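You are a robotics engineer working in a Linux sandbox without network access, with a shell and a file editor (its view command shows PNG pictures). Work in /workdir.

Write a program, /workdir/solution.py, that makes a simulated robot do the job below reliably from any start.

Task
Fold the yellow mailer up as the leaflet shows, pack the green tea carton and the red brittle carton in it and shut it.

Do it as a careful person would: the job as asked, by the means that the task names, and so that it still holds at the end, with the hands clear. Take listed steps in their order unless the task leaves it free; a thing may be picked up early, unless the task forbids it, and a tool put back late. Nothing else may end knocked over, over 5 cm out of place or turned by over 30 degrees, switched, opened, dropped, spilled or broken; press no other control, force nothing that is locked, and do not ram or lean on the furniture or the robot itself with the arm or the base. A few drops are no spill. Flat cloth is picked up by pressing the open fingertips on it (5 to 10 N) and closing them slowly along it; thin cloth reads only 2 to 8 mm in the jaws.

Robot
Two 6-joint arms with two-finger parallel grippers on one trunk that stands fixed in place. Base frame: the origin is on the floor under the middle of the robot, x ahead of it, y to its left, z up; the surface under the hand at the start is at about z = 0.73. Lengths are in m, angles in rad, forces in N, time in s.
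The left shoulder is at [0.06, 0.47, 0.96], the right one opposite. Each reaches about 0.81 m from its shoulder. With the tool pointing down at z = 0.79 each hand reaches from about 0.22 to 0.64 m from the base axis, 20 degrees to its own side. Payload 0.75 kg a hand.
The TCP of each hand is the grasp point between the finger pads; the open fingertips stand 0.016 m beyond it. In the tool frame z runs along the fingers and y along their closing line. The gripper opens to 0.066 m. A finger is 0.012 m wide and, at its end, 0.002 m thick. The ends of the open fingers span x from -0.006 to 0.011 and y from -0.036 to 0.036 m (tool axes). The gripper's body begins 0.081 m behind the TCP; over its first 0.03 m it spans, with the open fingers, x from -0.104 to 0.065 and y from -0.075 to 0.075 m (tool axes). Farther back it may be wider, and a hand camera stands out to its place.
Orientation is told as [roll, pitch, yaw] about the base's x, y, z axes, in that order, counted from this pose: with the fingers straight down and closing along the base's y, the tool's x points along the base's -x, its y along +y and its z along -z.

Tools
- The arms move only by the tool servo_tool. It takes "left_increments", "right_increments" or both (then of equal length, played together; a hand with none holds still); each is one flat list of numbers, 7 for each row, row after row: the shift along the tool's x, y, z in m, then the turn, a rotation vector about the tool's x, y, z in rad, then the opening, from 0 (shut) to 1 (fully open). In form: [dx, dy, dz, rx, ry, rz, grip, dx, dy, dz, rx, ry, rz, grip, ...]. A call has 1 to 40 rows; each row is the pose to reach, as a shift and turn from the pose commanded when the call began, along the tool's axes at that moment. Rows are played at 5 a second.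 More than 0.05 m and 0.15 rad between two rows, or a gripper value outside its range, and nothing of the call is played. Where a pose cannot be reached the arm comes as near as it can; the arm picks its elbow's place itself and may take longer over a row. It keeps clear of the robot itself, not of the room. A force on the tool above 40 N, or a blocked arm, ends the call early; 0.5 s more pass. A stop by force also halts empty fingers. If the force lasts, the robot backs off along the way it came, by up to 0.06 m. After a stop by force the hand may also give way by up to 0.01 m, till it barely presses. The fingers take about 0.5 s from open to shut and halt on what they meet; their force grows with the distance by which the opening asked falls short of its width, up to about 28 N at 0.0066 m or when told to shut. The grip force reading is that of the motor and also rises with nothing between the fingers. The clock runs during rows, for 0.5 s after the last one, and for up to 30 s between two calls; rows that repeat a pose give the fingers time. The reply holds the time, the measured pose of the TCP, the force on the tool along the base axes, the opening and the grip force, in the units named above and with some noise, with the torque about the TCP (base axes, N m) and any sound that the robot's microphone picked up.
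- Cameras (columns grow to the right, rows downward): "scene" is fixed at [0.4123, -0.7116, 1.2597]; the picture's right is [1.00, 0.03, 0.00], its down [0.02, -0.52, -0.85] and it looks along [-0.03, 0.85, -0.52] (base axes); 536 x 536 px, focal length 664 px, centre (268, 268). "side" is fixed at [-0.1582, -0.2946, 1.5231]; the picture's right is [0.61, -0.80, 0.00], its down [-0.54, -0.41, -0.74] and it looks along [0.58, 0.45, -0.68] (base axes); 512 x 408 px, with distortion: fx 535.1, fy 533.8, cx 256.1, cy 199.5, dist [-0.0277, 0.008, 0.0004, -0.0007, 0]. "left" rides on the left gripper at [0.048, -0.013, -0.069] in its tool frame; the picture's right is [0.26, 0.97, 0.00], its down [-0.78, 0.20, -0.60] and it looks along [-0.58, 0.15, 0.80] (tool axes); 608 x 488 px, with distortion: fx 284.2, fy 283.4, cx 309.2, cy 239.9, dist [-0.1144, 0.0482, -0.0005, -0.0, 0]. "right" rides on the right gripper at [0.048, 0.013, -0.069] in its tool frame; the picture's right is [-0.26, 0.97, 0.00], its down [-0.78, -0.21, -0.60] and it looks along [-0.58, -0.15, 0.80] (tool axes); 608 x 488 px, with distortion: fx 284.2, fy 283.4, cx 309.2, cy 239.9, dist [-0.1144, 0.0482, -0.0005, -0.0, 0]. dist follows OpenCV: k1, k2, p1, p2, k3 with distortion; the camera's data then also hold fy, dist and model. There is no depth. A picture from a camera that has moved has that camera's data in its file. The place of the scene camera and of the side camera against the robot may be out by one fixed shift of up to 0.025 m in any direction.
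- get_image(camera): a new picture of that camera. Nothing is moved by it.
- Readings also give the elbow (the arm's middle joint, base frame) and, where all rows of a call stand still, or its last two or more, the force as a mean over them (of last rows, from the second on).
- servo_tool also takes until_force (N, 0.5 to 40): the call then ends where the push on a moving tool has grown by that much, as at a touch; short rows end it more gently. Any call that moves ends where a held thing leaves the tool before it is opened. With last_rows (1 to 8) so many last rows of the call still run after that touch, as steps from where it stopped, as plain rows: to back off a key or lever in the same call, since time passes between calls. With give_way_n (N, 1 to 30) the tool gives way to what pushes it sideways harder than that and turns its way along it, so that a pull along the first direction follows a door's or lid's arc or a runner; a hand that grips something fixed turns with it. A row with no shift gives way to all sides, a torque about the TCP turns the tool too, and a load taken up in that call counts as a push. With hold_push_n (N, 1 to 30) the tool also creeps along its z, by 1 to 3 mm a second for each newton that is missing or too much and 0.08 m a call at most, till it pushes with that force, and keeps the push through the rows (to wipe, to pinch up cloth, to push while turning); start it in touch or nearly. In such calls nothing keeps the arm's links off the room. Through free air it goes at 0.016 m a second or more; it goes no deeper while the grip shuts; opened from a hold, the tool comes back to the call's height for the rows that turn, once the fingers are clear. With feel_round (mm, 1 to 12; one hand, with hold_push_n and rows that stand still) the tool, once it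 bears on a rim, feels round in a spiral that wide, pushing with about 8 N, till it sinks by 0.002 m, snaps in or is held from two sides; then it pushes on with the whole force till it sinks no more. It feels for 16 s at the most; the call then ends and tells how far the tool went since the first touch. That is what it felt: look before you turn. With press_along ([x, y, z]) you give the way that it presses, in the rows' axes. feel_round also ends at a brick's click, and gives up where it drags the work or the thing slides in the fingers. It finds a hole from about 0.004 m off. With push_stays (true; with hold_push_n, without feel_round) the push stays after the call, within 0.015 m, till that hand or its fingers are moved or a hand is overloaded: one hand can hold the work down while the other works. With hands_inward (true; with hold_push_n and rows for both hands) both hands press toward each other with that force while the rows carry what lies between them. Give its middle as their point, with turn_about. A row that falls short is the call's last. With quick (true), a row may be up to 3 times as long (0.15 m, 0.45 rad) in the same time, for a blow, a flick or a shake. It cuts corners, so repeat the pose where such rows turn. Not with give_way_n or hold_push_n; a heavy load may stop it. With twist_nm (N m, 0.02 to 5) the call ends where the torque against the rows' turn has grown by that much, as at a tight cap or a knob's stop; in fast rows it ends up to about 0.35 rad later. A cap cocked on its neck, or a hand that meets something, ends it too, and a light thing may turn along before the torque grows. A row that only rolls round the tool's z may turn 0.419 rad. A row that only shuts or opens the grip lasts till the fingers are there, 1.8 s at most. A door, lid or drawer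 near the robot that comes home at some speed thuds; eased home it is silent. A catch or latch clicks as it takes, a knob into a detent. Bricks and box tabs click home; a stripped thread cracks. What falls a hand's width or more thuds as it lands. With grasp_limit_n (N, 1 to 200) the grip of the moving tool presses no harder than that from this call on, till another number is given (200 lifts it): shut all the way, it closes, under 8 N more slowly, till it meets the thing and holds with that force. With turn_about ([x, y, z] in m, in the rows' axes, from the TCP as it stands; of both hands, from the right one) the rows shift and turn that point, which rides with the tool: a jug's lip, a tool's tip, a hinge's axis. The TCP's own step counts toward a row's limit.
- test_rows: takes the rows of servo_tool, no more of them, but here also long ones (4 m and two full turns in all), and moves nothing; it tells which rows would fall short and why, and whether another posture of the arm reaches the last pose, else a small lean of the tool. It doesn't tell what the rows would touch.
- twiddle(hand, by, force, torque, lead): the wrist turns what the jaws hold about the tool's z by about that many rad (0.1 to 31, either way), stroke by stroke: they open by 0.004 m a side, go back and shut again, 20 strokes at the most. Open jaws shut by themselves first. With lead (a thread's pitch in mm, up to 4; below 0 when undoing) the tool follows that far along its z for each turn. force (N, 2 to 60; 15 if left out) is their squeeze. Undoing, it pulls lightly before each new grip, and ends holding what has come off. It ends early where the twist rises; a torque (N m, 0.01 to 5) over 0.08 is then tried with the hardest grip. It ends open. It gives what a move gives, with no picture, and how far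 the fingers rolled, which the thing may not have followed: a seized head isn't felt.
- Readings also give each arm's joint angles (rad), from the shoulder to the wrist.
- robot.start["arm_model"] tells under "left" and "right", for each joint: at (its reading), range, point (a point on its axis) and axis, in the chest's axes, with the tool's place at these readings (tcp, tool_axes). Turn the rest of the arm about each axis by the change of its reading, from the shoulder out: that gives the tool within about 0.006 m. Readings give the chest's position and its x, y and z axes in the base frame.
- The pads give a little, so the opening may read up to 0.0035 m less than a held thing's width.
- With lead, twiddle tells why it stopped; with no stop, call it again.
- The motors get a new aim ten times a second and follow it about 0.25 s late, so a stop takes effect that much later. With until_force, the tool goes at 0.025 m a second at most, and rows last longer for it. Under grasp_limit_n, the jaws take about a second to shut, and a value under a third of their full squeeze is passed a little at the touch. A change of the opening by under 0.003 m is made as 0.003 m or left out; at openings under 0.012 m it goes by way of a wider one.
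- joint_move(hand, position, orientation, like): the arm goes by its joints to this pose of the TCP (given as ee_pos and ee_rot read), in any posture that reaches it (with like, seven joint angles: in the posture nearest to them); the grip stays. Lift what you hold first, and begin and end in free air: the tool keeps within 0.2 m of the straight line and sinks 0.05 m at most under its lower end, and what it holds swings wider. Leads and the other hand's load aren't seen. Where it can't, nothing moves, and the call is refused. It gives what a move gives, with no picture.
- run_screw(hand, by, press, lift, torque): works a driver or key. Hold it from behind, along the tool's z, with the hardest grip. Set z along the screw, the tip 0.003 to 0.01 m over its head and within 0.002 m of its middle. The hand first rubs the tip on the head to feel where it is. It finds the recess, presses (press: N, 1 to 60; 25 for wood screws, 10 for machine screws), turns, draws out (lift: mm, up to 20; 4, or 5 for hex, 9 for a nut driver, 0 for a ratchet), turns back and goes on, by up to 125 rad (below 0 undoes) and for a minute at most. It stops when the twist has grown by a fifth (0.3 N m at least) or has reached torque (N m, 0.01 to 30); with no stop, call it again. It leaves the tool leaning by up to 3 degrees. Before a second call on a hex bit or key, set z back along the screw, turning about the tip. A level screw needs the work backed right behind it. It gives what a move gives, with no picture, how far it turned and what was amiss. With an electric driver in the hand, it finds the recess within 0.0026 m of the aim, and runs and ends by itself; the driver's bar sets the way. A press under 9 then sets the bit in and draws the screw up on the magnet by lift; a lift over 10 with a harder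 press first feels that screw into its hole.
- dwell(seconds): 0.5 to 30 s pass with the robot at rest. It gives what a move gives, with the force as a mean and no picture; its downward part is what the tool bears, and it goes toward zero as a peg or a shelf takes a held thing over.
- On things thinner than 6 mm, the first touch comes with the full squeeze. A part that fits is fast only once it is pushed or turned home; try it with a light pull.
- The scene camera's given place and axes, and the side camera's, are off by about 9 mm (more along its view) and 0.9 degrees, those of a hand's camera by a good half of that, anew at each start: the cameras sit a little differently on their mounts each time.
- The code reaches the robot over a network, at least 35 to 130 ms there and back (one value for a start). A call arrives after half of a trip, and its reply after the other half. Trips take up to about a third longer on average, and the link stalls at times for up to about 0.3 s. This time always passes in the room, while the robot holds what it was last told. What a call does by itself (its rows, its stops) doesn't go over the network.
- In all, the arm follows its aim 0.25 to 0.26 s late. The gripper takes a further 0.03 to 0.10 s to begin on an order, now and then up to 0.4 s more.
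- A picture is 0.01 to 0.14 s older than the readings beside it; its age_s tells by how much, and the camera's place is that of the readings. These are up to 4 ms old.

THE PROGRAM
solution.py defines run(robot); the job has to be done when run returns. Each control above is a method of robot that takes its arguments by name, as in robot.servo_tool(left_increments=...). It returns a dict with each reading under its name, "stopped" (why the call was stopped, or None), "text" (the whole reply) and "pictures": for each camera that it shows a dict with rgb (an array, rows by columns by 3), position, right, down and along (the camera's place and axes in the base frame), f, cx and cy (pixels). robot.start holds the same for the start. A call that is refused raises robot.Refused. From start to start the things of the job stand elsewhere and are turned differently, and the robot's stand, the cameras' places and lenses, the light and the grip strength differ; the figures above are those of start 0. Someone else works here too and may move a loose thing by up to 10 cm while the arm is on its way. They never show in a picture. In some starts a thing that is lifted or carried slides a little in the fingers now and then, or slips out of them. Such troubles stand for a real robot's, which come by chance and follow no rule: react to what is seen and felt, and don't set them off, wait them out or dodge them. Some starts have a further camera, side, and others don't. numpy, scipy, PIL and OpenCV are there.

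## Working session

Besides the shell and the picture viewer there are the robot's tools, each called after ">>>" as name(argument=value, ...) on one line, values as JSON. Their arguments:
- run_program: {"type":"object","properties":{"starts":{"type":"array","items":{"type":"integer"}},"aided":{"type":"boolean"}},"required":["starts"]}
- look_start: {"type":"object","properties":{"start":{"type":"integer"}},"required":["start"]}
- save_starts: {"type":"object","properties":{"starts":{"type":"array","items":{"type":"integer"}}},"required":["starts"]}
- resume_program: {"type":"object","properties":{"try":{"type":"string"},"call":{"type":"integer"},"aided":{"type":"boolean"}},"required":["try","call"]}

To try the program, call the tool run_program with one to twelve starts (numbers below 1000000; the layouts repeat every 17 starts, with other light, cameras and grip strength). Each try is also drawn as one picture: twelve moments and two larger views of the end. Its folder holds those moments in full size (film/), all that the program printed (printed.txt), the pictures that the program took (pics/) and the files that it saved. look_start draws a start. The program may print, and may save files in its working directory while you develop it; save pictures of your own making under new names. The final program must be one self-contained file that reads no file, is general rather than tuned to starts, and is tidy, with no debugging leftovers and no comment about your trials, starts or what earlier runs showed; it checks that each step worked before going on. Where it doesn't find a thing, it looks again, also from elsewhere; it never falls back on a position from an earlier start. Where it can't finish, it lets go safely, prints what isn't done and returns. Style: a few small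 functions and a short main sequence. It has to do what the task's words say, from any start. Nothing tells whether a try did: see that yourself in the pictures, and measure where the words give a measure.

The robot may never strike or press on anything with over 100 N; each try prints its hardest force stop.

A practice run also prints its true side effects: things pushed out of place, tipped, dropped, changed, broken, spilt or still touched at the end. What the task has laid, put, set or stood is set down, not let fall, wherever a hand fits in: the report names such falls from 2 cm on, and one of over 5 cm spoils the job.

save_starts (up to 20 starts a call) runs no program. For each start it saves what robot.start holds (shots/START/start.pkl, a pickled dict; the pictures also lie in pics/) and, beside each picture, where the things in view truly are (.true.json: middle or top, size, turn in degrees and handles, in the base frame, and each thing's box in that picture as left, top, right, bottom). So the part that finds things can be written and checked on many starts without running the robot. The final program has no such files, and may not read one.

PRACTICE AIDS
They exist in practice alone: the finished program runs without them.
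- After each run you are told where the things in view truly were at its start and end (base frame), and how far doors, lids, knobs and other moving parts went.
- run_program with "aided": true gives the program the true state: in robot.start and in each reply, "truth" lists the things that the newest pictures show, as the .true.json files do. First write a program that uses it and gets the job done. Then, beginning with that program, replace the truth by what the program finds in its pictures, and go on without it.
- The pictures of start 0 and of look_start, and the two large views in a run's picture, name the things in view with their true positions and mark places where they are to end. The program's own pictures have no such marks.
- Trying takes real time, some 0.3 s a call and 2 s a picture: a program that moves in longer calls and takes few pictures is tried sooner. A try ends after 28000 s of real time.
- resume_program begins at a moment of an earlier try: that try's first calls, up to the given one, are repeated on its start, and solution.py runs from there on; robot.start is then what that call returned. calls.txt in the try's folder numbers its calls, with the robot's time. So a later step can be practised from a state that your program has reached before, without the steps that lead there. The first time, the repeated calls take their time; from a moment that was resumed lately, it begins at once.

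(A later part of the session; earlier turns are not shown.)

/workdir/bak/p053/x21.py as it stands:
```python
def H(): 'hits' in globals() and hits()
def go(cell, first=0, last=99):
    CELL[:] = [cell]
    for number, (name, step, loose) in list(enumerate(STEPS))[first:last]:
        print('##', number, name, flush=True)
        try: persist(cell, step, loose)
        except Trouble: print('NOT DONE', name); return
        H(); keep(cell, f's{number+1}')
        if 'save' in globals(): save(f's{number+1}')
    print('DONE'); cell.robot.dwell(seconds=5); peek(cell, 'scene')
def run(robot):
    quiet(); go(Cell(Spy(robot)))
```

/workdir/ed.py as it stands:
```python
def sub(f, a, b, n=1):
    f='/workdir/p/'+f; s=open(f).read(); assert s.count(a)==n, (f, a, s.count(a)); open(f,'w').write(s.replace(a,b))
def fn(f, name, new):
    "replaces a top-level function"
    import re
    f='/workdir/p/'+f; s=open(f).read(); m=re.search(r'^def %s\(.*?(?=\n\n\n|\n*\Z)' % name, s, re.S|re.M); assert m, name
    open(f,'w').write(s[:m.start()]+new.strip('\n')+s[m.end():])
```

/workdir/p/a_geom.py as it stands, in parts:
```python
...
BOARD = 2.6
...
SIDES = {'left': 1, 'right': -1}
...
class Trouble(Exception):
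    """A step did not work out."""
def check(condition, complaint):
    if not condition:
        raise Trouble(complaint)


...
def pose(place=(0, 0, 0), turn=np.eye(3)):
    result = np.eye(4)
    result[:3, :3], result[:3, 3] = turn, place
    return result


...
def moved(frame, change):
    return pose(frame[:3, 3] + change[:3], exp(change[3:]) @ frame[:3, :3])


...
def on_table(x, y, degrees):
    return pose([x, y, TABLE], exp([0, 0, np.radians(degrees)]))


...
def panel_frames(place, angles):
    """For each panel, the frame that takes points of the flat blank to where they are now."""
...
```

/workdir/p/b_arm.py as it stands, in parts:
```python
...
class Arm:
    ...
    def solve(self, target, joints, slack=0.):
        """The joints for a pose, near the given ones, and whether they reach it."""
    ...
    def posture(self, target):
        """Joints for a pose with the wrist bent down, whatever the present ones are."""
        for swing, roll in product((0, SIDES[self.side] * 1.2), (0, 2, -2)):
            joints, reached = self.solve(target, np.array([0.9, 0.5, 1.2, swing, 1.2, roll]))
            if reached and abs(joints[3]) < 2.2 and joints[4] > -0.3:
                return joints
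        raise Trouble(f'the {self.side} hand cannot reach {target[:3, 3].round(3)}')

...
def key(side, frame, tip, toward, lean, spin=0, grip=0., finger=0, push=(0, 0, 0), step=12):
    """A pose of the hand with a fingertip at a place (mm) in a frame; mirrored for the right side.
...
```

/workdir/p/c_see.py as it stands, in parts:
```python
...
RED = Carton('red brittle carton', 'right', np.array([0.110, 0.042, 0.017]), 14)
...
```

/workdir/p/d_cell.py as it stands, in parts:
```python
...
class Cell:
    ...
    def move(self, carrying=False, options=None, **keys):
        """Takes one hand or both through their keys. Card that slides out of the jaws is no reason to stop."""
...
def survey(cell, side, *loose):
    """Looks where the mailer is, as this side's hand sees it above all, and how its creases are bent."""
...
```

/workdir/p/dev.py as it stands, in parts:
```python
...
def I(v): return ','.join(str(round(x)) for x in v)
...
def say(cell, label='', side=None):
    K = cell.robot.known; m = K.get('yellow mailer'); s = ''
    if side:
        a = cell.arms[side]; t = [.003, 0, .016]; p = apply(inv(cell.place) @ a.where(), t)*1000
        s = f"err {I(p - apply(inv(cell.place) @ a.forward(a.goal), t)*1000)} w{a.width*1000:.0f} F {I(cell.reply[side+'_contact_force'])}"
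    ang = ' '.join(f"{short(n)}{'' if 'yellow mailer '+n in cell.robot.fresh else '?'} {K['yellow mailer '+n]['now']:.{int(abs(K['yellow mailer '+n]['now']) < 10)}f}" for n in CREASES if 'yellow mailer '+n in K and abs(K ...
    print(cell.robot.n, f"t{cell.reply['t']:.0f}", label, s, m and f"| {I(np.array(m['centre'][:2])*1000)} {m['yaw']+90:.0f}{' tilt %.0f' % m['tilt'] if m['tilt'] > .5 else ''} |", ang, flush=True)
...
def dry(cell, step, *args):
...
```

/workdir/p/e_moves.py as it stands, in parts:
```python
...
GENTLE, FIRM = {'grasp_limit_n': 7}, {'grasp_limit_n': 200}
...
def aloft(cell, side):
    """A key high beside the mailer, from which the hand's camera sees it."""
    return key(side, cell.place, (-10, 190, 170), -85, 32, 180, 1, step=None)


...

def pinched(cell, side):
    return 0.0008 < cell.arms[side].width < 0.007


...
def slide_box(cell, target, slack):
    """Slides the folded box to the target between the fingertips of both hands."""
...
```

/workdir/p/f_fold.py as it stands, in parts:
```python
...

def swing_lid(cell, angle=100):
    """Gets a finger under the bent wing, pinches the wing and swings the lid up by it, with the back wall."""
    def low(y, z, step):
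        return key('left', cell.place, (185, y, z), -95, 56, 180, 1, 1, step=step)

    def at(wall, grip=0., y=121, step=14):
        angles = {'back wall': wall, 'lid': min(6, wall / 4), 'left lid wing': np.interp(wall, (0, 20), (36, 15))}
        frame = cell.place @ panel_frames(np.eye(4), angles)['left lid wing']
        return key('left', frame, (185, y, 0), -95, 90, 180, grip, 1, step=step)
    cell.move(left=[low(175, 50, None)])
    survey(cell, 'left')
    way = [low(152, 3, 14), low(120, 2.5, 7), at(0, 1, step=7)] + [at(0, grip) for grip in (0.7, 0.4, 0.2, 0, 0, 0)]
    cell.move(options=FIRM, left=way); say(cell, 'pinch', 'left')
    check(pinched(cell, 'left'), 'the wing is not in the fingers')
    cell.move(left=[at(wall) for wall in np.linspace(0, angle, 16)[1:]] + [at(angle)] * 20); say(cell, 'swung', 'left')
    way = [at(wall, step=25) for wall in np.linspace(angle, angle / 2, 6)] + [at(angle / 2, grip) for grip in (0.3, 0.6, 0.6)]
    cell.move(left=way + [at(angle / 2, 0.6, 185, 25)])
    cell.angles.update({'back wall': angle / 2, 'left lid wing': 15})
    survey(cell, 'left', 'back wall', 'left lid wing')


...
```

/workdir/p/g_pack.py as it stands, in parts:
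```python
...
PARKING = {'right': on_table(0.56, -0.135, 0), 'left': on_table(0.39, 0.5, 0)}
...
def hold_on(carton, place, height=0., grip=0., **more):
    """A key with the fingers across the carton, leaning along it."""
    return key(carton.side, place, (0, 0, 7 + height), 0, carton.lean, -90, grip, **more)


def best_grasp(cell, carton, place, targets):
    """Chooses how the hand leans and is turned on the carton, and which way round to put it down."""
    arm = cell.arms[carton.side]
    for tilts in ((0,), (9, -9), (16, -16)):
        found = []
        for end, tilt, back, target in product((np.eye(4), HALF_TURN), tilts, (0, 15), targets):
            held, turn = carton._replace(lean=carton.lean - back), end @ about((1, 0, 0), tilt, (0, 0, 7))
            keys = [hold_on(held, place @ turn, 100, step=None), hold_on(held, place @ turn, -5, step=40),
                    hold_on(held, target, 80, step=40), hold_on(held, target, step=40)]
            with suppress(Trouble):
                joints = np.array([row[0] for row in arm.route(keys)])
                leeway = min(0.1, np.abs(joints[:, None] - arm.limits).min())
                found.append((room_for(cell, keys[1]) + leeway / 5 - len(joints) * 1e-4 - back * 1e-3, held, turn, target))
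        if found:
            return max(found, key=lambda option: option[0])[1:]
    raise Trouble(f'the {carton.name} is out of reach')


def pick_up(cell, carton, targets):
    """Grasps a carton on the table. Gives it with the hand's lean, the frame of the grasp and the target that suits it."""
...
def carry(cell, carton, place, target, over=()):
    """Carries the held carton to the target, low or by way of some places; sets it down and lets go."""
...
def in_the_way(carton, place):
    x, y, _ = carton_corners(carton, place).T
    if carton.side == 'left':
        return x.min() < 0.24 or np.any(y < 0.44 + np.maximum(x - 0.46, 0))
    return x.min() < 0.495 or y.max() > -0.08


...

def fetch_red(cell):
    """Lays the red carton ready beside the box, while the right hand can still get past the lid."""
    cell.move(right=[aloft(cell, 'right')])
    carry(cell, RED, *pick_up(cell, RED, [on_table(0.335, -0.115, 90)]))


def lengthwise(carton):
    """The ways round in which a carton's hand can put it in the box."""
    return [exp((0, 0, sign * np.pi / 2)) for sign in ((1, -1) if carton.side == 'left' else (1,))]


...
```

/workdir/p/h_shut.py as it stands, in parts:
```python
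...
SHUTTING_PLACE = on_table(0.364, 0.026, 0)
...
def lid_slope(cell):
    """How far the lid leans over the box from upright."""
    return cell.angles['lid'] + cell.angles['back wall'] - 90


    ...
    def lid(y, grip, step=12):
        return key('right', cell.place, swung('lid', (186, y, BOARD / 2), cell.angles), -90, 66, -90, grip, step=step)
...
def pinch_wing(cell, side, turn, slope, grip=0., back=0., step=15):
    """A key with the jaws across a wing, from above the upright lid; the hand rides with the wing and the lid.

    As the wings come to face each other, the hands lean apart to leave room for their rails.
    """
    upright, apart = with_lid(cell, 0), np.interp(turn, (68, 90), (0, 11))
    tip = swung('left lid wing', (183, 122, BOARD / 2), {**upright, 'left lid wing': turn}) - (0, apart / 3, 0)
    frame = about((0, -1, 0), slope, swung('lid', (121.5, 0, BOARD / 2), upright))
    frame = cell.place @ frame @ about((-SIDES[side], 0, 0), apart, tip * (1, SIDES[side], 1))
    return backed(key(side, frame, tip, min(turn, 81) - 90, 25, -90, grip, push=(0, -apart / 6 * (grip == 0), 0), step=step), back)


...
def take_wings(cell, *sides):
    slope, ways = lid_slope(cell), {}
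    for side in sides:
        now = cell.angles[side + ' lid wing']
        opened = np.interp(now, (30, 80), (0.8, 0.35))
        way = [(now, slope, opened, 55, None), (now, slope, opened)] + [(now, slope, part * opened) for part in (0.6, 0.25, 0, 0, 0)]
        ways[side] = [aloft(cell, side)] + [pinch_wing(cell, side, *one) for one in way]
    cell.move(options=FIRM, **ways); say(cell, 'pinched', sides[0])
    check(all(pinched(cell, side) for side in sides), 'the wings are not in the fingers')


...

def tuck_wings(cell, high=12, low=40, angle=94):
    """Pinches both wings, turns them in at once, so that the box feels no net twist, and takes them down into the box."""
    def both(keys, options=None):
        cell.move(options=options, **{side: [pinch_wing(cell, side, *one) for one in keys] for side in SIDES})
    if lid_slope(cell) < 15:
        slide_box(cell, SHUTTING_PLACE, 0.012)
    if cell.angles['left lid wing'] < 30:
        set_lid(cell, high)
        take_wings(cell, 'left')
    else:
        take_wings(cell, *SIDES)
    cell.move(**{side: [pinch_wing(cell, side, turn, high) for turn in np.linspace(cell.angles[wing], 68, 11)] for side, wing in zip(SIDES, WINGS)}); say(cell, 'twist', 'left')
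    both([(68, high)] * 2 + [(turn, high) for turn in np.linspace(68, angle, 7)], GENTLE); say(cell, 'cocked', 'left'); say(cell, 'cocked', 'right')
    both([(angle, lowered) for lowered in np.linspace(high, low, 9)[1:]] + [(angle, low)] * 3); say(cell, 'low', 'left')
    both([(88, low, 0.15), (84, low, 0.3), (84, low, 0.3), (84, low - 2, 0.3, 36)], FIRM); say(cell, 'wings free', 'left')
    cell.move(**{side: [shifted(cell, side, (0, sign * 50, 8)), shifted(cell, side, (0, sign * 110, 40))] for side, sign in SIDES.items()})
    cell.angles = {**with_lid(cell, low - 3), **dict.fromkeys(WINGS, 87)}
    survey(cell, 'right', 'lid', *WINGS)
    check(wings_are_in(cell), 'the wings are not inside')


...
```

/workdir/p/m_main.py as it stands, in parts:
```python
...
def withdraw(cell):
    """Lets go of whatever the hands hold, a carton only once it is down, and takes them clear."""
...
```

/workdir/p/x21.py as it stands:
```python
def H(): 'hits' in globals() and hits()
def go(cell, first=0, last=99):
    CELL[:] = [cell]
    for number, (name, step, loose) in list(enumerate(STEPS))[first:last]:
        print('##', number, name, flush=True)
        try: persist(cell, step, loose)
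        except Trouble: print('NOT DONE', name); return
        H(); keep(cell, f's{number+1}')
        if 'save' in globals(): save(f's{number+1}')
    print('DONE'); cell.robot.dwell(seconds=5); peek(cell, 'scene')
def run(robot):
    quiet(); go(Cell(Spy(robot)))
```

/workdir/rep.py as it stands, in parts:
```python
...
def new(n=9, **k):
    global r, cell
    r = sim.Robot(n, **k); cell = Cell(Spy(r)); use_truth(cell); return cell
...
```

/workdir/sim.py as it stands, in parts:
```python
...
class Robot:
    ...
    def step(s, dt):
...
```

```bash
cd /workdir && cat > /tmp/e1.py <<'EOF'
import sys; sys.path.insert(0,'/workdir')
from ed import *
sub('g_pack.py', "x.min() < 0.24 or", "x.min() < 0.25 or")
sub('g_pack.py', '''                found.append((room_for''', '''                check(leeway > 0.02, 'a joint is at its limit')
                found.append((room_for''')
fn('g_pack.py', 'fetch_red', '''
def fetch_red(cell):
    """Lays the red carton ready beside the box, while the right hand can still get past the lid."""
    cell.move(right=[aloft(cell, 'right')])
    held, place, target = pick_up(cell, RED, [on_table(0.335, -0.115, 90)])
    aside = pose((0, min(0, PARKING['right'][1, 3] - place[1, 3]), 0)) @ place
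    cell.move(True, right=[hold_on(held, place, 15, step=10), hold_on(held, aside, 15, step=20)])
    carry(cell, held, aside, target)
    survey(cell, 'left')
''')
sub('h_shut.py', "(183, 122, BOARD / 2)", "(181, 127, BOARD / 2)")
sub('h_shut.py', "low=40, angle=94", "low=40, angle=96")
sub('h_shut.py', '''    if lid_slope(cell) < 15:
        slide_box(cell, SHUTTING_PLACE, 0.012)
''', '''    slide_box(cell, SHUTTING_PLACE, 0.012)
''')
sub('h_shut.py', "np.linspace(68, angle, 7)], GENTLE)", "np.linspace(68, angle, 7)], {'grasp_limit_n': 4})")
sub('h_shut.py', "both([(88, low, 0.15), (84, low, 0.3), (84, low, 0.3), (84, low - 2, 0.3, 36)], FIRM)", "both([(90, low, 0.15)] + [(84, low, 0.3)] * 4 + [(84, low + 4, 0.3, 34)], FIRM)")
sub('h_shut.py', "check(all(pinched(cell, side) for side in sides)", "check(all(pinched(cell, side, 0.011) for side in sides)")
sub('e_moves.py', '''def pinched(cell, side):
    return 0.0008 < cell.arms[side].width < 0.007''', '''def pinched(cell, side, most=0.007):
    return 0.0008 < cell.arms[side].width < most''')
fn('m_main.py', 'persist', '''
def look_anew(cell, loose):
    """Finds the mailer again after a mishap, first from afar and then from close by; these creases may have moved."""
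    survey(cell, 'left', *loose)
    cell.move(**{side: [aloft(cell, side)] for side in SIDES})
    survey(cell, 'left', *loose)


def persist(cell, step, loose):
    """Does a step, and tries again after a mishap."""
    cell.clicks = 0
    for cell.attempt in range(5):
        try:
            if cell.attempt and step is not calibrate:
                look_anew(cell, loose)
            return step(cell)
        except Trouble as trouble:
            print(f'Trouble: {trouble}.'); say(cell, 'TROUBLE')
            withdraw(cell)
    raise Trouble('gave up')
''')
EOF
python3 /tmp/e1.py; ./mkp p/x21.py; (time python3 rep.py p/x21.py "new(9, mu=.8, kc=.018); cell.place=None; go(cell)") > /tmp/o1.txt 2>&1; bash /tmp/f.sh /tmp/o1.txt | cut -c1-190 | head -120
```

```text
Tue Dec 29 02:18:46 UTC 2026
## 0 find the mailer
     anchored left 0,0,0,0,0,0
     anchored right 0,0,0,0,0,0
     misfit [0. 0.]
     misfit [0.1 0.1 0.2 0.1]
     misfit [0.3 0.2 0.4 0.2 0.6 0.4]
     misfit [0.4 0.3 0.3 0.2 1.2 0.5 0.6 0.4]
     misfit [0.6 0.2 0.4 0.3 1.2 0.5 0.7 0.5 1.  0.5]
     misfit [0.5 0.2 0.4 0.4 1.2 0.5 0.7 0.5 1.1 0.5 0.3 0.2]
## 1 put the red carton aside
36 t28 gripped 14 err 0,0,0 w42 F -2,1,9 | 336,109 11 | 
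     red 401,-184,730 43 true 403,-184,739 43 tilt 0
38 t32 set err -1,0,1 w42 F -26,-19,10 | 336,109 11 | 
     red 560,-135,730 0 true 560,-136,738 -0 tilt 0
   HITS red brittle carton/r.p f 3
## 2 put the green carton aside
## 3 lift the lid
     drag {'left': (0, 130), 'right': (0, 130)}
51   SEE 187 0.69 334,117,3 moved 4,-3,3 vs -2,-1,0 
     drag {'left': (0, 130), 'right': (0, 130)}
57   SEE 189 0.70 332,119,1 moved 4,-2,3 vs -2,-1,0 
58 t55 hold err 2,1,5 w-2 F -19,-19,35 | 335,121 2 | 
63   SEE 143 0.79 334,119,2 moved 2,0,1 vs -1,-1,0 
64 t63 pried err -1,5,-5 w66 F -3,8,-2 | 335,120 2 | LLW 41
69   SEE 160 0.80 333,119,2 moved 0,0,0 vs -1,-2,0 LLW 19
71 t74 hold err 2,2,6 w-2 F -8,-18,41 | 336,123 2 | LLW 19
76   SEE 192 0.79 334,122,2 moved 1,4,0 vs -1,-1,0 
77 t80 pinch err 0,-2,2 w2 F -18,0,11 | 336,124 2 | LLW 36
   HITS ROW/r.f 14 LOW/l.f 18 RLW/r.f 15 table/l.f 15 LLW/l.p f 14 LLW/l.f 9 base/r.f 8 l.block/leaflet ~11mm
```

```bash
cd /workdir && tail -25 /tmp/o1.txt | cut -c1-190; cat /tmp/f.sh
```

```text
125 t131 pinch err -1,-2,2 w2 F -18,0,11 | 338,131 2 | LLW 36
Trouble: the left hand cannot reach [0.377 0.266 0.863].
125 t131 TROUBLE  | 338,131 2 | 
137   SEE 260 0.75 336,130,2 moved -1,1,0 vs -2,-1,0 
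142   SEE 265 0.75 336,130,2 moved 0,0,0 vs -2,-1,0 
     drag {'left': (0, 130), 'right': (0, 130)}
148   SEE 188 0.69 333,122,0 moved 3,2,0 vs -2,-1,0 
149 t156 hold err 2,2,6 w-2 F -7,-18,41 | 336,126 -0 | LLW 19
154   SEE 189 0.79 335,125,0 moved 2,2,0 vs -1,-1,0 
155 t163 pinch err -1,-2,2 w2 F -18,0,11 | 336,127 -0 | LLW 36
Trouble: the left hand cannot reach [0.364 0.26  0.861].
155 t163 TROUBLE  | 336,127 -0 | 
167   SEE 265 0.75 335,126,0 moved -1,1,0 vs -2,-1,0 
172   SEE 268 0.75 335,126,0 moved 0,0,0 vs -2,-1,0 
173 t182 hold err 2,2,6 w-2 F -7,-18,41 | 338,130 -0 | LLW 19
178   SEE 187 0.79 337,129,0 moved 2,3,0 vs -1,-1,0 
179 t188 pinch err -1,-2,2 w2 F -18,0,11 | 337,131 -0 | LLW 36
Trouble: the left hand cannot reach [0.366 0.264 0.861].
179 t188 TROUBLE  | 337,131 -0 | 
NOT DONE lift the lid
   HITS ROW/r.f 14 LOW/l.f 18 RLW/r.f 15 table/l.f 15 LLW/l.p f 14 LLW/l.f 9 base/r.f 8 l.block/leaflet ~11mm

real	1m51.480s
user	2m14.022s
sys	0m1.572s
sed -E 's/ (L|R)(FE|BE|WT|IW) -?[0-9]+\((8[0-9]|9[0-9])\)//g' $1 | cut -c1-330 | head -${2:-28}; grep HITS $1 | tail -1 | cut -c1-400; echo
```

```bash
cd /workdir && cat > /tmp/t.py <<'EOF'
new(9); cell.place = on_table(.33,.12,0); arm = cell.arms['left']
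print(I(arm.limits[0]*57.3), I(arm.limits[1]*57.3))
def low(y, z, step, spin):
    return key('left', cell.place, (185, y, z), -95, 56, spin, 1, 1, step=step)
def at(wall, spin, grip=0., y=121, step=14, wing=15, toward=-95):
    angles = {'back wall': wall, 'lid': min(6, wall / 4), 'left lid wing': np.interp(wall, (0, 20), (36, wing))}
    frame = cell.place @ panel_frames(np.eye(4), angles)['left lid wing']
    return key('left', frame, (185, y, 0), toward, 90, spin, grip, 1, step=step)
for spin in (180, 0):
  for wing in (15, 5):
    q = arm.posture(low(175, 50, None, spin).pose); print('spin', spin, wing, I(q*57.3))
    for w in range(0, 111, 10):
        k = at(w, spin, wing=wing); q, ok = arm.solve(k.pose, q); print('   ', w, ok, I(q*57.3), I(k.pose[:3,3]*1000))
EOF
python3 rep.py p/x21.py "exec(open('/tmp/t.py').read())" 2>&1 | cut -c1-150; diff bak/p053/f_fold.py p/f_fold.py | head -70
```

```text
-174,-103,3,-174,-104,-174 174,69,177,174,125,174
spin 180 15 2,44,88,62,70,-39
    0 True 7,52,84,64,64,-36 519,247,763
    10 True 5,51,92,77,67,-60 512,252,780
    20 True 3,52,95,85,74,-80 503,255,794
    30 True 3,47,102,89,73,-94 490,255,815
    40 True 3,42,109,93,73,-107 474,255,831
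    50 True 4,38,116,97,73,-120 455,255,845
    60 True 4,35,122,101,74,-134 434,255,855
    70 True 4,34,129,104,77,-149 412,255,861
    80 True 5,33,134,108,80,-164 389,255,864
    90 False 5,35,139,110,84,-174 366,255,862
    100 False 6,38,142,112,89,-174 344,255,857
    110 False 6,43,144,112,95,-174 322,255,848
spin 180 5 2,44,88,62,70,-39
    0 True 7,52,84,64,64,-36 519,247,763
    10 True 4,54,90,80,71,-63 513,253,775
    20 True 2,60,86,86,85,-81 507,257,786
    30 True 2,55,93,87,84,-93 495,257,807
    40 True 2,50,99,88,83,-105 481,257,825
    50 True 2,46,106,90,82,-117 463,257,840
    60 True 2,42,112,91,82,-130 443,257,851
    70 True 3,39,119,93,82,-143 421,257,859
    80 True 3,36,125,95,83,-157 399,257,863
    90 True 3,35,130,97,84,-172 375,257,863
    100 False 3,36,135,99,85,-174 353,257,859
    110 False 4,38,139,100,87,-174 331,257,852
spin 0 15 2,44,90,62,69,140
    0 True 8,51,86,65,64,143 513,247,763
    10 True 5,50,94,78,66,119 506,252,778
    20 True 3,52,96,85,74,99 498,256,792
    30 True 3,47,103,89,73,85 485,256,811
    40 True 3,42,110,93,73,72 470,256,827
    50 True 4,39,117,97,73,59 452,256,840
    60 True 4,36,123,101,75,44 432,256,850
    70 True 4,35,129,105,77,30 411,256,856
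    80 True 5,35,134,108,80,15 389,256,858
    90 True 5,36,138,110,85,-1 367,256,856
    100 True 6,40,141,111,90,-16 345,256,851
    110 True 6,44,143,111,95,-32 325,256,842
spin 0 5 2,44,90,62,69,140
    0 True 8,51,86,65,64,143 513,247,763
    10 True 4,53,91,80,71,116 507,254,774
    20 True 2,60,88,86,85,98 502,257,783
    30 True 2,55,94,87,84,86 491,257,803
    40 True 2,50,100,88,83,74 476,257,820
    50 True 2,46,107,90,82,62 460,257,835
    60 True 2,42,113,92,82,49 441,257,846
    70 True 2,40,119,93,82,36 420,257,853
    80 True 3,38,125,95,83,22 398,257,857
    90 True 3,37,130,97,84,7 376,257,857
    100 True 3,37,134,99,85,-8 354,257,854
    110 True 3,39,138,100,87,-23 334,257,846
27,32c27,35
<     """Gets a finger under the bent wing and swings the lid up, with the back wall."""
<     def at(wall, y, lean, z=0., lid=None, step=14):
<         angles = {'back wall': wall, 'lid': min(10, wall / 4) if lid is None else lid}
<         frame = cell.place @ pose(swung('lid', (160, y, z), angles) / 1000) @ about((0, -1, 0), min(1.2 * wall, 78))
<         return key('left', frame, (0, 0, 0), -95, lean, 180, 1, 1, step=step)
<     cell.move(left=[at(0, 175, 55, 50, step=None)])
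---
>     """Gets a finger under the bent wing, pinches the wing and swings the lid up by it, with the back wall."""
>     def low(y, z, step):
>         return key('left', cell.place, (185, y, z), -95, 56, 180, 1, 1, step=step)
> 
>     def at(wall, grip=0., y=121, step=14):
>         angles = {'back wall': wall, 'lid': min(6, wall / 4), 'left lid wing': np.interp(wall, (0, 20), (36, 15))}
>         frame = cell.place @ panel_frames(np.eye(4), angles)['left lid wing']
>         return key('left', frame, (185, y, 0), -95, 90, 180, grip, 1, step=step)
>     cell.move(left=[low(175, 50, None)])
34,37c37,43
<     way = [at(0, 152, 55, 3), at(0, 104, 55, 2.5, step=8), at(10, 92, 62, step=8), at(22, 76, 74), at(38, 60, 86)]
<     cell.move(left=way + [at(wall, 60, 88) for wall in np.linspace(38, angle, 8)[1:]] + [at(angle, 60, 88)] * 20); say(cell, 'swung', 'left')
<     way = [at(wall, 60, 88, -10, 0, 25) for wall in np.linspace(angle, angle / 2, 4)]
<     cell.move(left=way + [at(angle / 2, 175, 88, -15, 0, step=30)])
---
>     way = [low(152, 3, 14), low(120, 2.5, 7), at(0, 1, step=7)] + [at(0, grip) for grip in (0.7, 0.4, 0.2, 0, 0, 0)]
>     cell.move(options=FIRM, left=way); say(cell, 'pinch', 'left')
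>     check(pinched(cell, 'left'), 'the wing is not in the fingers')
>     cell.move(left=[at(wall) for wall in np.linspace(0, angle, 16)[1:]] + [at(angle)] * 20); say(cell, 'swung', 'left')
>     way = [at(wall, step=25) for wall in np.linspace(angle, angle / 2, 6)] + [at(angle / 2, grip) for grip in (0.3, 0.6, 0.6)]
>     cell.move(left=way + [at(angle / 2, 0.6, 185, 25)])
>     cell.angles.update({'back wall': angle / 2, 'left lid wing': 15})
47c53
<     if cell.angles['left lid wing'] < 8:
---
>     if cell.angles['left lid wing'] < 12:
50,52c56,58
<             if cell.angles['left lid wing'] < 8:
<                 pry_wing(cell, force, 48 - 1.7 * max(0, cell.angles['left lid wing']))
<         check(cell.angles['left lid wing'] >= 8, 'the wing does not come off the table')
---
>             if cell.angles['left lid wing'] < 12:
>                 pry_wing(cell, force, 50)
>         check(cell.angles['left lid wing'] >= 9, 'the wing does not come off the table')
223c229
<     for squeeze in (4, 8):
---
>     for squeeze in (4, 7, 4):
227c233,234
<             cell.move(**{side: [astride(0, push=-UP * force) for force in (8, 14, 20, 20, 10, 0)]}); say(cell, 'slid', side)
---
>             way = ((10, 6), (9, 12), (8, 18), (8, 18), (8, 18), (8, 9), (8, 0))
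>             cell.move(**{side: [astride(0, z, push=-UP * force) for z, force in way]}); say(cell, 'slid', side)
```

```bash
cd /workdir && cat > /tmp/e1.py <<'EOF'
import sys; sys.path.insert(0,'/workdir')
from ed import *
sub('f_fold.py', "def swing_lid(cell, angle=100)", "def swing_lid(cell, angle=96)")
sub('f_fold.py', "'lid': min(6, wall / 4), 'left lid wing': np.interp(wall, (0, 20), (36, 15))}", "'lid': np.interp(wall, (60, angle), (0, -9)), 'left lid wing': np.interp(wall, (0, 20, 60), (36, 15, 2))}")
sub('f_fold.py', "cell.angles.update({'back wall': angle / 2, 'left lid wing': 15})", "cell.angles.update({'back wall': angle / 2, 'left lid wing': 12})")
EOF
python3 /tmp/e1.py; cat > /tmp/t.py <<'EOF'
new(9); globals()['pinched'] = lambda *a: True
for p in ((.30,.11,-3),(.30,.13,3),(.31,.12,0),(.34,.13,3),(.34,.11,-3)):
    cell.place = on_table(*p); print(p, dry(cell, swing_lid))
EOF
python3 rep.py p/x21.py "exec(open('/tmp/t.py').read())" 2>&1 | cut -c1-150;  ./mkp p/x21.py; (time python3 rep.py p/x21.py "new(9, mu=.8, kc=.018); cell.place=None; go(cell)") > /tmp/o1.txt 2>&1; bash /tmp/f.sh /tmp/o1.txt 300 | cut -c1-190 | tail -n +27
```

```text
(0.3, 0.11, -3) l13j5 21N
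(0.3, 0.13, 3) l7j5 19N
(0.31, 0.12, 0) l12j5 21N
(0.34, 0.13, 3) l13j5 21N
(0.34, 0.11, -3) l12j1 24N
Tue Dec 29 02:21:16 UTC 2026
76   SEE 192 0.79 334,122,2 moved 1,4,0 vs -1,-1,0 
77 t80 pinch err 0,-2,2 w2 F -18,0,11 | 336,124 2 | LLW 36
78 t88 swung err 5,2,2 w2 F 11,1,-10 | 333,126 3 | BW 83 lid 4.5 LLW 1.7
83   SEE 125 0.72 333,125,3 moved -2,3,2 vs -1,-1,0 BW 40 LLW 19
   HITS ROW/r.f 14 LOW/l.f 18 RLW/r.f 15 table/l.f 15 LLW/l.p f 15 LLW/l.f 9 base/r.f 8 l.rail/table ~4mm
## 4 raise the front wall
     drag {'left': (0, 130), 'right': (0, 130)}
90   SEE 178 0.68 384,120,0 moved -4,0,0 vs -2,-1,0 
93 t119 tilted err 0,0,-1 w3 F -16,2,6 | 372,125 -1 tilt 45 | FW 45 BW 45 lid -5.8 LLW -23
100   SEE 166 0.73 379,117,2 moved -5,-3,2 vs -3,-1,0 FW 18
101 t135 hold err 2,1,6 w-2 F -18,-20,37 | 383,121 2 | FW 19 BW 40 lid -3.8 LLW 0.7
103 t148 over err -1,-7,9 w66 F -15,12,17 | 388,121 2 | FW 148 LFE -9.0 RFE -8.4
108   SEE 107 0.64 386,119,2 moved 7,2,-1 vs -2,-2,0 LFE -14(-1) RFE -14(-1)
   HITS ROW/r.f 19 LOW/l.f 26 FW/r.f 14 LLW/l.p f 23 r.rail/ROW ~3mm r.rail/RWT ~7mm LLW/l.f 7 r.rail/RIW ~11mm l.rail/table ~9mm base/r.f 14 FW/l.p f 5 FW/l.f 14
## 5 raise the back wall
110 t156 hold err 2,1,6 w66 F -14,-14,39 | 390,123 1 | FW 87 LFE -1.1 RFE -1.1
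113 t174 over err 10,1,8 w-2 F 17,-2,-2 | 386,126 3 | BW 144 lid 2.5 LBE -3.8 RBE -3.7
118   SEE 127 0.64 381,125,4 moved -5,5,2 vs -2,-2,0 BW 79 LFE -1 RFE -14(-1)
   HITS RIW/r.f 18 l.cam/table ~0mm l.rail/table ~12mm LLW/l.f 4 table/l.cam 8 BW/l.f 8 LBE/l.f 2 l.cam/LOW ~10mm l.cam/LWT ~5mm l.cam/LIW ~3mm
## 6 fold the left side
120 t186 pinch err -1,-1,-1 w3 F -3,-6,8 | 381,125 4 | FW 90 BW 79 lid -0.3 LBE -1.1 RBE -1.1
123 t198 ear over err 0,2,-1 w-2 F -11,8,13 | 381,125 4 | LBE 156
126 t213 ear over err 4,2,0 w-2 F 7,2,10 | 381,125 4 | LFE 151 LBE 93
131   SEE 134 0.66 379,123,4 moved -2,-2,0 vs -2,-2,0 FW 90 LBE 92 RFE -13(-1)
133 t220 lifted err 0,0,0 w66 F -10,3,14 | 386,82 4 tilt 7 | FW 87 LFE 89 ROW 2.7
134 t223 down err 0,0,0 w66 F -10,3,14 | 380,121 4 | FW 90 LOW 8.0 LWT 4.3 LIW 3.9 ROW 0.0
135 t230 up err 1,0,1 w66 F -12,8,11 | 381,121 4 | LOW 86 LWT 34 LIW 23
140   SEE 99 0.59 380,119,4 moved 0,-3,0 vs -1,-2,0 LWT 12(15) LIW 5(9) RFE -4(-1)
145   SEE 133 0.60 379,118,4 moved -1,-1,0 vs -2,-2,0 LOW 45 LWT 17
146 t241 back held err 0,0,0 w3 F 20,14,2 | 382,121 4 | FW 88 BW 87 LOW 46 LWT 15 LIW 8.8
149 t255 squeeze err 2,1,2 w8 F -3,6,0 | 382,120 4 | LBE 89 LOW 90 LWT 76 LIW 105
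TEXT 150 ['heard: click, click']
151 t258 slid err 2,1,-1 w9 F -3,8,7 | 382,120 4 | LWT 91 LIW 90
152 t260 out err 0,0,0 w26 F 0,2,-11 | 382,121 4 | LWT 88
154 t272 seated err 0,0,0 w-2 F 0,1,-11 | 373,125 -3 | BW 82 LWT 91
159   SEE 152 0.60 371,123,-3 moved -8,5,-7 vs -2,-2,0 BW 81 LOW 84(89)
   HITS FW/r.p f 11 l.rail/table ~6mm LBE/l.f 3 l.rail/LIW ~10mm l.rail/LWT ~11mm l.cam/LFE ~5mm LFE/l.f 2 LIW/l.p f 11 LIW/l.f 3 BW/r.p f 10 RLW/r.p f 2 RBE/r.p f 4 l.block/TF ~8mm LOW/l.p 
## 7 fold the right side
160 t281 pinch err 0,0,1 w2 F 2,0,14 | 374,124 -3 | FW 90
163 t293 ear over err -1,-1,-1 w-2 F -14,-18,9 | 374,125 -3 | RBE 153
166 t308 ear over err 6,-3,-1 w-2 F -8,-16,10 | 374,125 -3 | RFE 147 RBE 91
171   SEE 101 0.62 371,126,-3 moved 0,3,0 vs -3,1,0 FW 90 LOW 90
173 t315 lifted err 0,0,0 w66 F -10,-11,10 | 374,169 -3 tilt 6 | FW 87 RFE 87
174 t317 down err -1,0,-1 w66 F -10,-11,10 | 373,129 -3 | FW 90 ROW 7.4 RWT 4.6 RIW 4.2
175 t325 up err 4,-1,2 w66 F -12,-18,6 | 375,129 -3 | RFE 89 ROW 86 RWT 33 RIW 22
180   SEE 74 0.55 374,128,-3 moved 3,2,0 vs -3,0,0 TF 4(-0) ROW 52(45) RWT 9(15) RIW 4(9)
183 t341 squeeze err 8,13,59 w23 F -25,-44,43 | 382,131 -1 | RBE 93 ROW 91 RWT 57 RIW 50
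185 t345 slid err 10,6,7 w19 F 4,5,3 | 380,128 -3 | LWT 88 RBE 89 ROW 89 RWT 83 RIW 87
186 t346 squeeze err 9,-1,3 w8 F -4,-14,2 | 379,127 -3 | RWT 76 RIW 104
TEXT 188 ['heard: click, click']
188 t350 slid err 9,0,4 w9 F -6,-19,7 | 379,127 -3 | RWT 89 RIW 91
189 t352 out err 0,0,0 w26 F -2,-5,-7 | 379,127 -3 | 
191 t363 seated err -1,1,0 w-2 F -2,-5,-7 | 377,127 -3 | RIW 89
196   SEE 126 0.55 374,129,-3 moved 1,1,0 vs -2,1,0
   HITS FW/l.p f 13 r.rail/table ~7mm RBE/r.f 2 r.rail/r.tabs ~12mm r.rail/RIW ~8mm r.cam/RFE ~7mm r.rail/RWT ~10mm RFE/r.f 2 RIW/r.p f 13 RIW/r.f 3 l.block/r.rail ~8mm ROW/r.p f 53 ROW/r.f 
## 8 fetch the red carton
204 t375 gripped 14 err 0,0,0 w42 F -4,-2,6 | 375,127 -3 | 
     red 561,-136,730 0 true 560,-137,739 0 tilt 0
207 t381 set err -1,-1,-1 w42 F 0,0,10 | 374,128 -3 | 
     red 335,-115,730 90 true 336,-117,738 90 tilt 0
212   SEE 121 0.54 372,129,-3 moved -3,0,0 vs -2,1,0
   HITS red brittle carton/r.p f 12
## 9 pack the green carton
214 t389 hug err 2,3,1 w-2 F -11,14,18 | 375,130 -3 | ROW 91
214 t389 hug err 2,-2,2 w-2 F -12,-25,12 | 375,130 -3 | 
219   SEE 124 0.54 355,56,0 moved 0,-4,0 vs -2,-1,0 TF 3(-0) ROW 83(89)
226 t400 gripped 0 err 0,0,0 w44 F 2,1,9 | 356,57 -0 | 
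     gre 443,506,730 -63 true 443,508,739 117 tilt 0
229 t413 set err 0,1,1 w44 F -11,14,10 | 354,57 -0 | 
     gre 348,56,733 90 true 351,58,742 -91 tilt 0
238   SEE 146 0.57 351,57,0 moved -4,1,0 vs -2,-1,0 ROW 89
     in box 0.90 ('-4,0,3', 90)
   HITS LOW/l.f 6 ROW/r.f 4 green tea carton/l.p f 5 l.rail/lid 1
## 10 pack the red carton
245 t429 gripped 14 err 0,0,0 w42 F -1,1,9 | 353,57 -0 | 
     red 334,-117,730 90 true 335,-117,739 89 tilt 0
247 t434 set err 0,0,0 w42 F -1,-1,8 | 352,57 -0 | 
     red 344,57,752 90 true 346,56,760 89 tilt 0
256   SEE 171 0.58 349,56,0 moved -3,0,0 vs -2,-1,0 TF 4(-0)
     in box 1.02 ('-5,-1,22', 89)
   HITS red brittle carton/r.p f 6 r.rail/lid ~3mm
## 11 fold the tuck flap
258 t446 hug err 2,3,1 w-2 F -11,18,19 | 350,57 -1 | 
258 t446 hug err 1,-2,1 w-2 F -11,-22,16 | 350,57 -1 | 
263   SEE 134 0.54 362,25,-1 moved -2,-1,-1 vs -3,0,0
265 t457 pinched err -2,-2,1 w3 F -15,9,7 | 372,25 -2 tilt 5 | lid 13 TF -5.7
266 t462 twist err 0,0,3 w2 F -13,7,14 | 376,26 -2 tilt 2 | lid 11 TF 110 LLW -6.0
267 t468 tuck free err 0,0,0 w40 F 14,-6,-9 | 377,27 -1 | lid 8.3 TF 56 LLW -1.2
272   SEE 164 0.61 374,27,-1 moved 12,1,-1 vs -2,0,0 TF 62(56) RWT 90
   HITS LOW/l.f 10 ROW/r.f 7 lid/r.p f 11 TF/l.p f 11 RLW/r.p f 6 l.rail/LLW ~6mm LLW/l.f 1
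## 12 shut the lid
273 t475 side pinch err 2,-1,1 w2 F -12,4,9 | 377,28 -2 | lid 0.6 LLW 1.2
274 t483 lid down err 2,0,2 w3 F 10,-3,-10 | 385,34 -3 | FW 88 BW 91 lid 78 LWT 95 LIW 84 LLW -11 RWT 93 RIW 87 RLW -16
275 t487 lid up err 1,-1,2 w2 F -14,3,12 | 360,54 -13 tilt 3 | BW 81 lid 25 LWT 90 LIW 90 LLW 12 RWT 90 RIW 90 RLW -3.4
279   SEE 113 0.55 358,54,-13 moved -15,28,-12 vs -1,1,0 lid 24 TF 62(57) LLW 0(12) RLW -6(-3)
280 t493 pinched err 0,1,0 w3 F -10,-12,4 | 360,56 -14 tilt 4 | RLW -6.6
281 t495 handed err 0,0,0 w46 F -4,-1,-7 | 350,53 -11 tilt 7 | lid 29 LLW 1.5 RLW -3.7
282 t503 pinched err 0,0,0 w-2 F -14,9,5 | 320,24 4 tilt 23 | lid 46 RLW 8.6
Trouble: the wings are not in the fingers.
282 t503 TROUBLE  | 320,24 4 tilt 23 | 
294   SEE 132 0.58 327,18,1 moved -31,-36,15 vs -3,0,0 lid 46 TF 57 ROW 107(89) RLW -1
299   SEE 76 0.47 327,18,1 moved 0,0,0 vs -2,0,0 ROW 112(89)
301 t524 hug err 1,3,1 w-2 F -10,21,20 | 326,18 1 | lid 44 RBE 91 RLW -0.7
301 t524 hug err 1,-3,1 w-2 F -10,-22,18 | 326,18 1 | 
306   SEE 134 0.57 358,25,0 moved -6,-1,0 vs -2,-1,0 LOW 84(89) ROW 110(89)
307 t534 side pinch err 0,-1,-1 w2 F -9,4,11 | 359,27 -0 | RBE 89
308 t541 lid down err 0,-1,1 w2 F 7,-3,-8 | 352,33 -7 | BW 87 lid 82 LWT 94 LIW 85 LLW -11 RWT 93 RIW 87 RLW -13
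309 t544 lid up err 0,1,0 w2 F -13,3,8 | 337,62 -16 tilt 4 | BW 81 lid 25 LWT 90 LIW 90 LLW 16 RWT 90 RIW 90 RLW -1.7
313   SEE 69 0.49 336,63,-17 moved -22,38,-16 vs -1,1,0 lid 26 TF 62(57) LLW 0(16) ROW 91
314 t551 pinched err 0,0,0 w-2 F -10,-14,5 | 343,58 -8 tilt 8 | lid 30 LLW 7.2
Trouble: the wings are not in the fingers.
314 t551 TROUBLE  | 343,58 -8 tilt 8 | 
326   SEE 134 0.58 347,56,-3 moved 11,-7,13 vs -2,0,0 BW 82 lid 47 TF 58 LOW 90 ROW 81(89)
331   SEE 116 0.53 345,56,-3 moved -2,0,0 vs -3,0,0 FW 88 LOW 81(89) ROW 89
333 t571 hug err 1,3,1 w-2 F -11,18,19 | 344,57 -4 | lid 46 LLW 3.0
333 t571 hug err 0,-2,1 w-2 F -11,-22,18 | 344,57 -4 | 
338   SEE 111 0.54 359,27,-2 moved -5,1,-2 vs -3,0,0 LOW 84(89)
339 t581 side pinch err 0,-1,-1 w2 F -9,4,11 | 359,28 -2 | LLW 0.4
340 t587 lid down err 1,-1,1 w3 F 8,-3,-10 | 354,33 -7 | BW 87 lid 82 LWT 94 LIW 85 LLW -11 RWT 93 RIW 87 RLW -12
341 t591 lid up err 0,1,-1 w2 F -13,4,10 | 341,54 -12 tilt 6 | BW 81 lid 27 LWT 89 LIW 90 LLW 10 RWT 89 RIW 90 RLW -1.7
345   SEE 63 0.44 341,56,-11 moved -18,29,-10 vs -1,2,0 FW 83(86) BW 76(81) lid 28 TF 62(57) LOW 83(89) LLW 0(10)
346 t597 pinched err 2,1,2 w4 F -9,-12,6 | 345,59 -9 tilt 9 | lid 32 LLW 7.5 RLW 6.2
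347 t599 handed err 0,0,0 w46 F 3,-2,-9 | 345,60 -9 tilt 9 | LLW 5.3 RLW 0.1
348 t607 pinched err 1,0,-1 w2 F -12,9,4 | 344,63 -10 tilt 9 | LLW -1.9
349 t612 twist err 0,2,-1 w3 F -7,13,9 | 342,59 -9 tilt 5 | lid 27 LBE 91 LLW 66 RLW 70
350 t614 cocked err 2,6,-2 w9 F -8,17,7 | 347,54 -8 tilt 6 | lid 31 LBE 89 LLW 85 RLW 98
350 t614 cocked err 1,-2,1 w8 F -7,-20,6 | 347,54 -8 tilt 6 | 
351 t617 low err 1,3,0 w10 F 4,-2,12 | 350,52 -9 | lid 53 RLW 101
352 t619 wings free err 0,0,1 w20 F 5,-6,1 | 350,56 -8 | RLW 87
Trouble: the left hand cannot reach [0.314 0.207 0.834].
352 t619 TROUBLE  | 350,56 -8 | 
364   SEE 139 0.58 332,58,-10 moved -8,2,2 vs -2,0,0 FW 87 BW 81 lid 53 TF 56 LOW 84(89) LLW 89 RLW 87
369   SEE 184 0.59 331,58,-10 moved -1,0,0 vs -3,-1,0 LOW 81(89)
371 t644 hug err 2,3,1 w-2 F -10,17,17 | 329,60 -11 | LBE 92 LLW 89 RBE 92 RLW 89
371 t644 hug err 0,-2,0 w-2 F -9,-22,17 | 329,60 -11 | 
376   SEE 145 0.57 356,30,-2 moved -8,4,-2 vs -3,0,0 LOW 83(89)
377 t652 backed err 0,0,0 w-2 F 22,-10,-11 | 355,30 -2 | LBE 89 LLW 87 RBE 89 RLW 87
378 t656 bent err -1,1,3 w46 F 8,16,-1 | 358,31 -2 | lid 56 TF 119
379 t658 in err -1,0,0 w41 F -1,2,15 | 360,30 -1 | lid 73 TF 117
380 t659 in err 4,1,8 w43 F -1,0,18 | 360,31 -1 | 
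386   SEE 127 0.58 355,31,-1 moved -1,1,1 vs -2,0,0 lid 72 TF 90 LOW 89
388 t672 pressed err -11,3,-4 w-2 F -1,4,10 | 325,31 -5 | FW 81 lid 102 TF 76 LIW 92 RIW 92
394   SEE 102 0.49 321,31,-5 moved -34,0,-4 vs -2,0,0 FW 78(81) lid 88(102) TF 71(76) ROW 82(89)
Trouble: the lid does not stay shut.
394 t678 TROUBLE  | 324,31 -5 | 
406   SEE 108 0.53 320,31,-5 moved -2,0,0 vs -1,-1,0 lid 91(102) LLW 52(88) ROW 81(89) RLW 84(88)
411   SEE 95 0.46 319,31,-5 moved 0,0,0 vs -1,-1,0 lid 92(102) TF 85(76) LLW 66(88) ROW 80(89) RLW 67(88)
413 t700 pressed err -11,1,-5 w-2 F -2,3,9 | 307,36 -7 | 
419   SEE 104 0.48 303,35,-8 moved -16,4,-2 vs -2,-1,0 lid 91(102) TF 65(76) LLW 66(88) ROW 80(89) RLW 66(88)
Trouble: the lid does not stay shut.
419 t705 TROUBLE  | 305,36 -8 | 
NOT DONE shut the lid
   HITS LLW/l.p f 35 LLW/l.f 24 RLW/r.p f 16 RLW/r.f 11 r.rail/RLW ~5mm l.rail/LLW ~6mm LOW/l.f 21 ROW/r.f 13 TF/l.f 1 r.cam/shelf ~0mm l.cam/shelf ~2mm r.rail/shelf ~10mm shelf/r.cam 97 l.c

real	6m17.588s
user	7m16.953s
sys	0m3.809s
   HITS LLW/l.p f 35 LLW/l.f 24 RLW/r.p f 16 RLW/r.f 11 r.rail/RLW ~5mm l.rail/LLW ~6mm LOW/l.f 21 ROW/r.f 13 TF/l.f 1 r.cam/shelf ~0mm l.cam/shelf ~2mm r.rail/shelf ~10mm shelf/r.cam 97 l.c
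```

```bash
cd /workdir && cat > /tmp/e1.py <<'EOF'
import sys; sys.path.insert(0,'/workdir')
from ed import *
sub('f_fold.py', "def swing_lid(cell, angle=96)", "def swing_lid(cell, angle=106)")
sub('f_fold.py', "np.interp(wall, (60, angle), (0, -9))", "min(0, (87 - wall))")
sub('f_fold.py', "min(0, (87 - wall))", "min(0, 87 - wall)")
sub('f_fold.py', "np.linspace(angle, angle / 2, 6)] + [at(angle / 2, grip) for grip in (0.3, 0.6, 0.6)]\n    cell.move(left=way + [at(angle / 2, 0.6, 185, 25)])\n    cell.angles.update({'back wall': angle / 2,", "np.linspace(angle, 48, 6)] + [at(48, grip) for grip in (0.3, 0.6, 0.6)]\n    cell.move(left=way + [at(48, 0.6, 185, 25)])\n    cell.angles.update({'back wall': 48,")
EOF
python3 /tmp/e1.py; python3 rep.py p/x21.py "exec(open('/tmp/t.py').read())" 2>&1 | cut -c1-150;  ./mkp p/x21.py; (time python3 rep.py p/x21.py "new(9, mu=.8, kc=.018); cell.place=None; go(cell, 0, 4)") > /tmp/o1.txt 2>&1; bash /tmp/f.sh /tmp/o1.txt 300 | cut -c1-190 | tail -n +27; mkdir -p bak/p054; cp p/*.py bak/p054/
```

```text
(0.3, 0.11, -3) l11j5 21N
(0.3, 0.13, 3) l5j5 19N
(0.31, 0.12, 0) l9j5 21N
(0.34, 0.13, 3) l11j5 21N
(0.34, 0.11, -3) l13j1 24N
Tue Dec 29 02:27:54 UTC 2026
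76   SEE 192 0.79 334,122,2 moved 1,4,0 vs -1,-1,0 
77 t80 pinch err 0,-2,2 w2 F -18,0,11 | 336,124 2 | LLW 36
79 t91 swung err 7,1,5 w2 F 12,0,-9 | 334,125 3 | BW 93 lid -4.8 LLW 2.4
84   SEE 123 0.72 333,125,3 moved -1,2,1 vs 0,-1,0 LLW 18
   HITS ROW/r.f 14 LOW/l.f 18 RLW/r.f 15 table/l.f 15 LLW/l.p f 12 LLW/l.f 9 base/r.f 8 l.rail/table ~4mm
DONE
87 t96 peek  | 333,125 3 | BW 46 lid -2.1 LLW 16

real	1m1.207s
user	1m13.482s
sys	0m0.852s
   HITS ROW/r.f 14 LOW/l.f 18 RLW/r.f 15 table/l.f 15 LLW/l.p f 12 LLW/l.f 9 base/r.f 8 l.rail/table ~4mm
```

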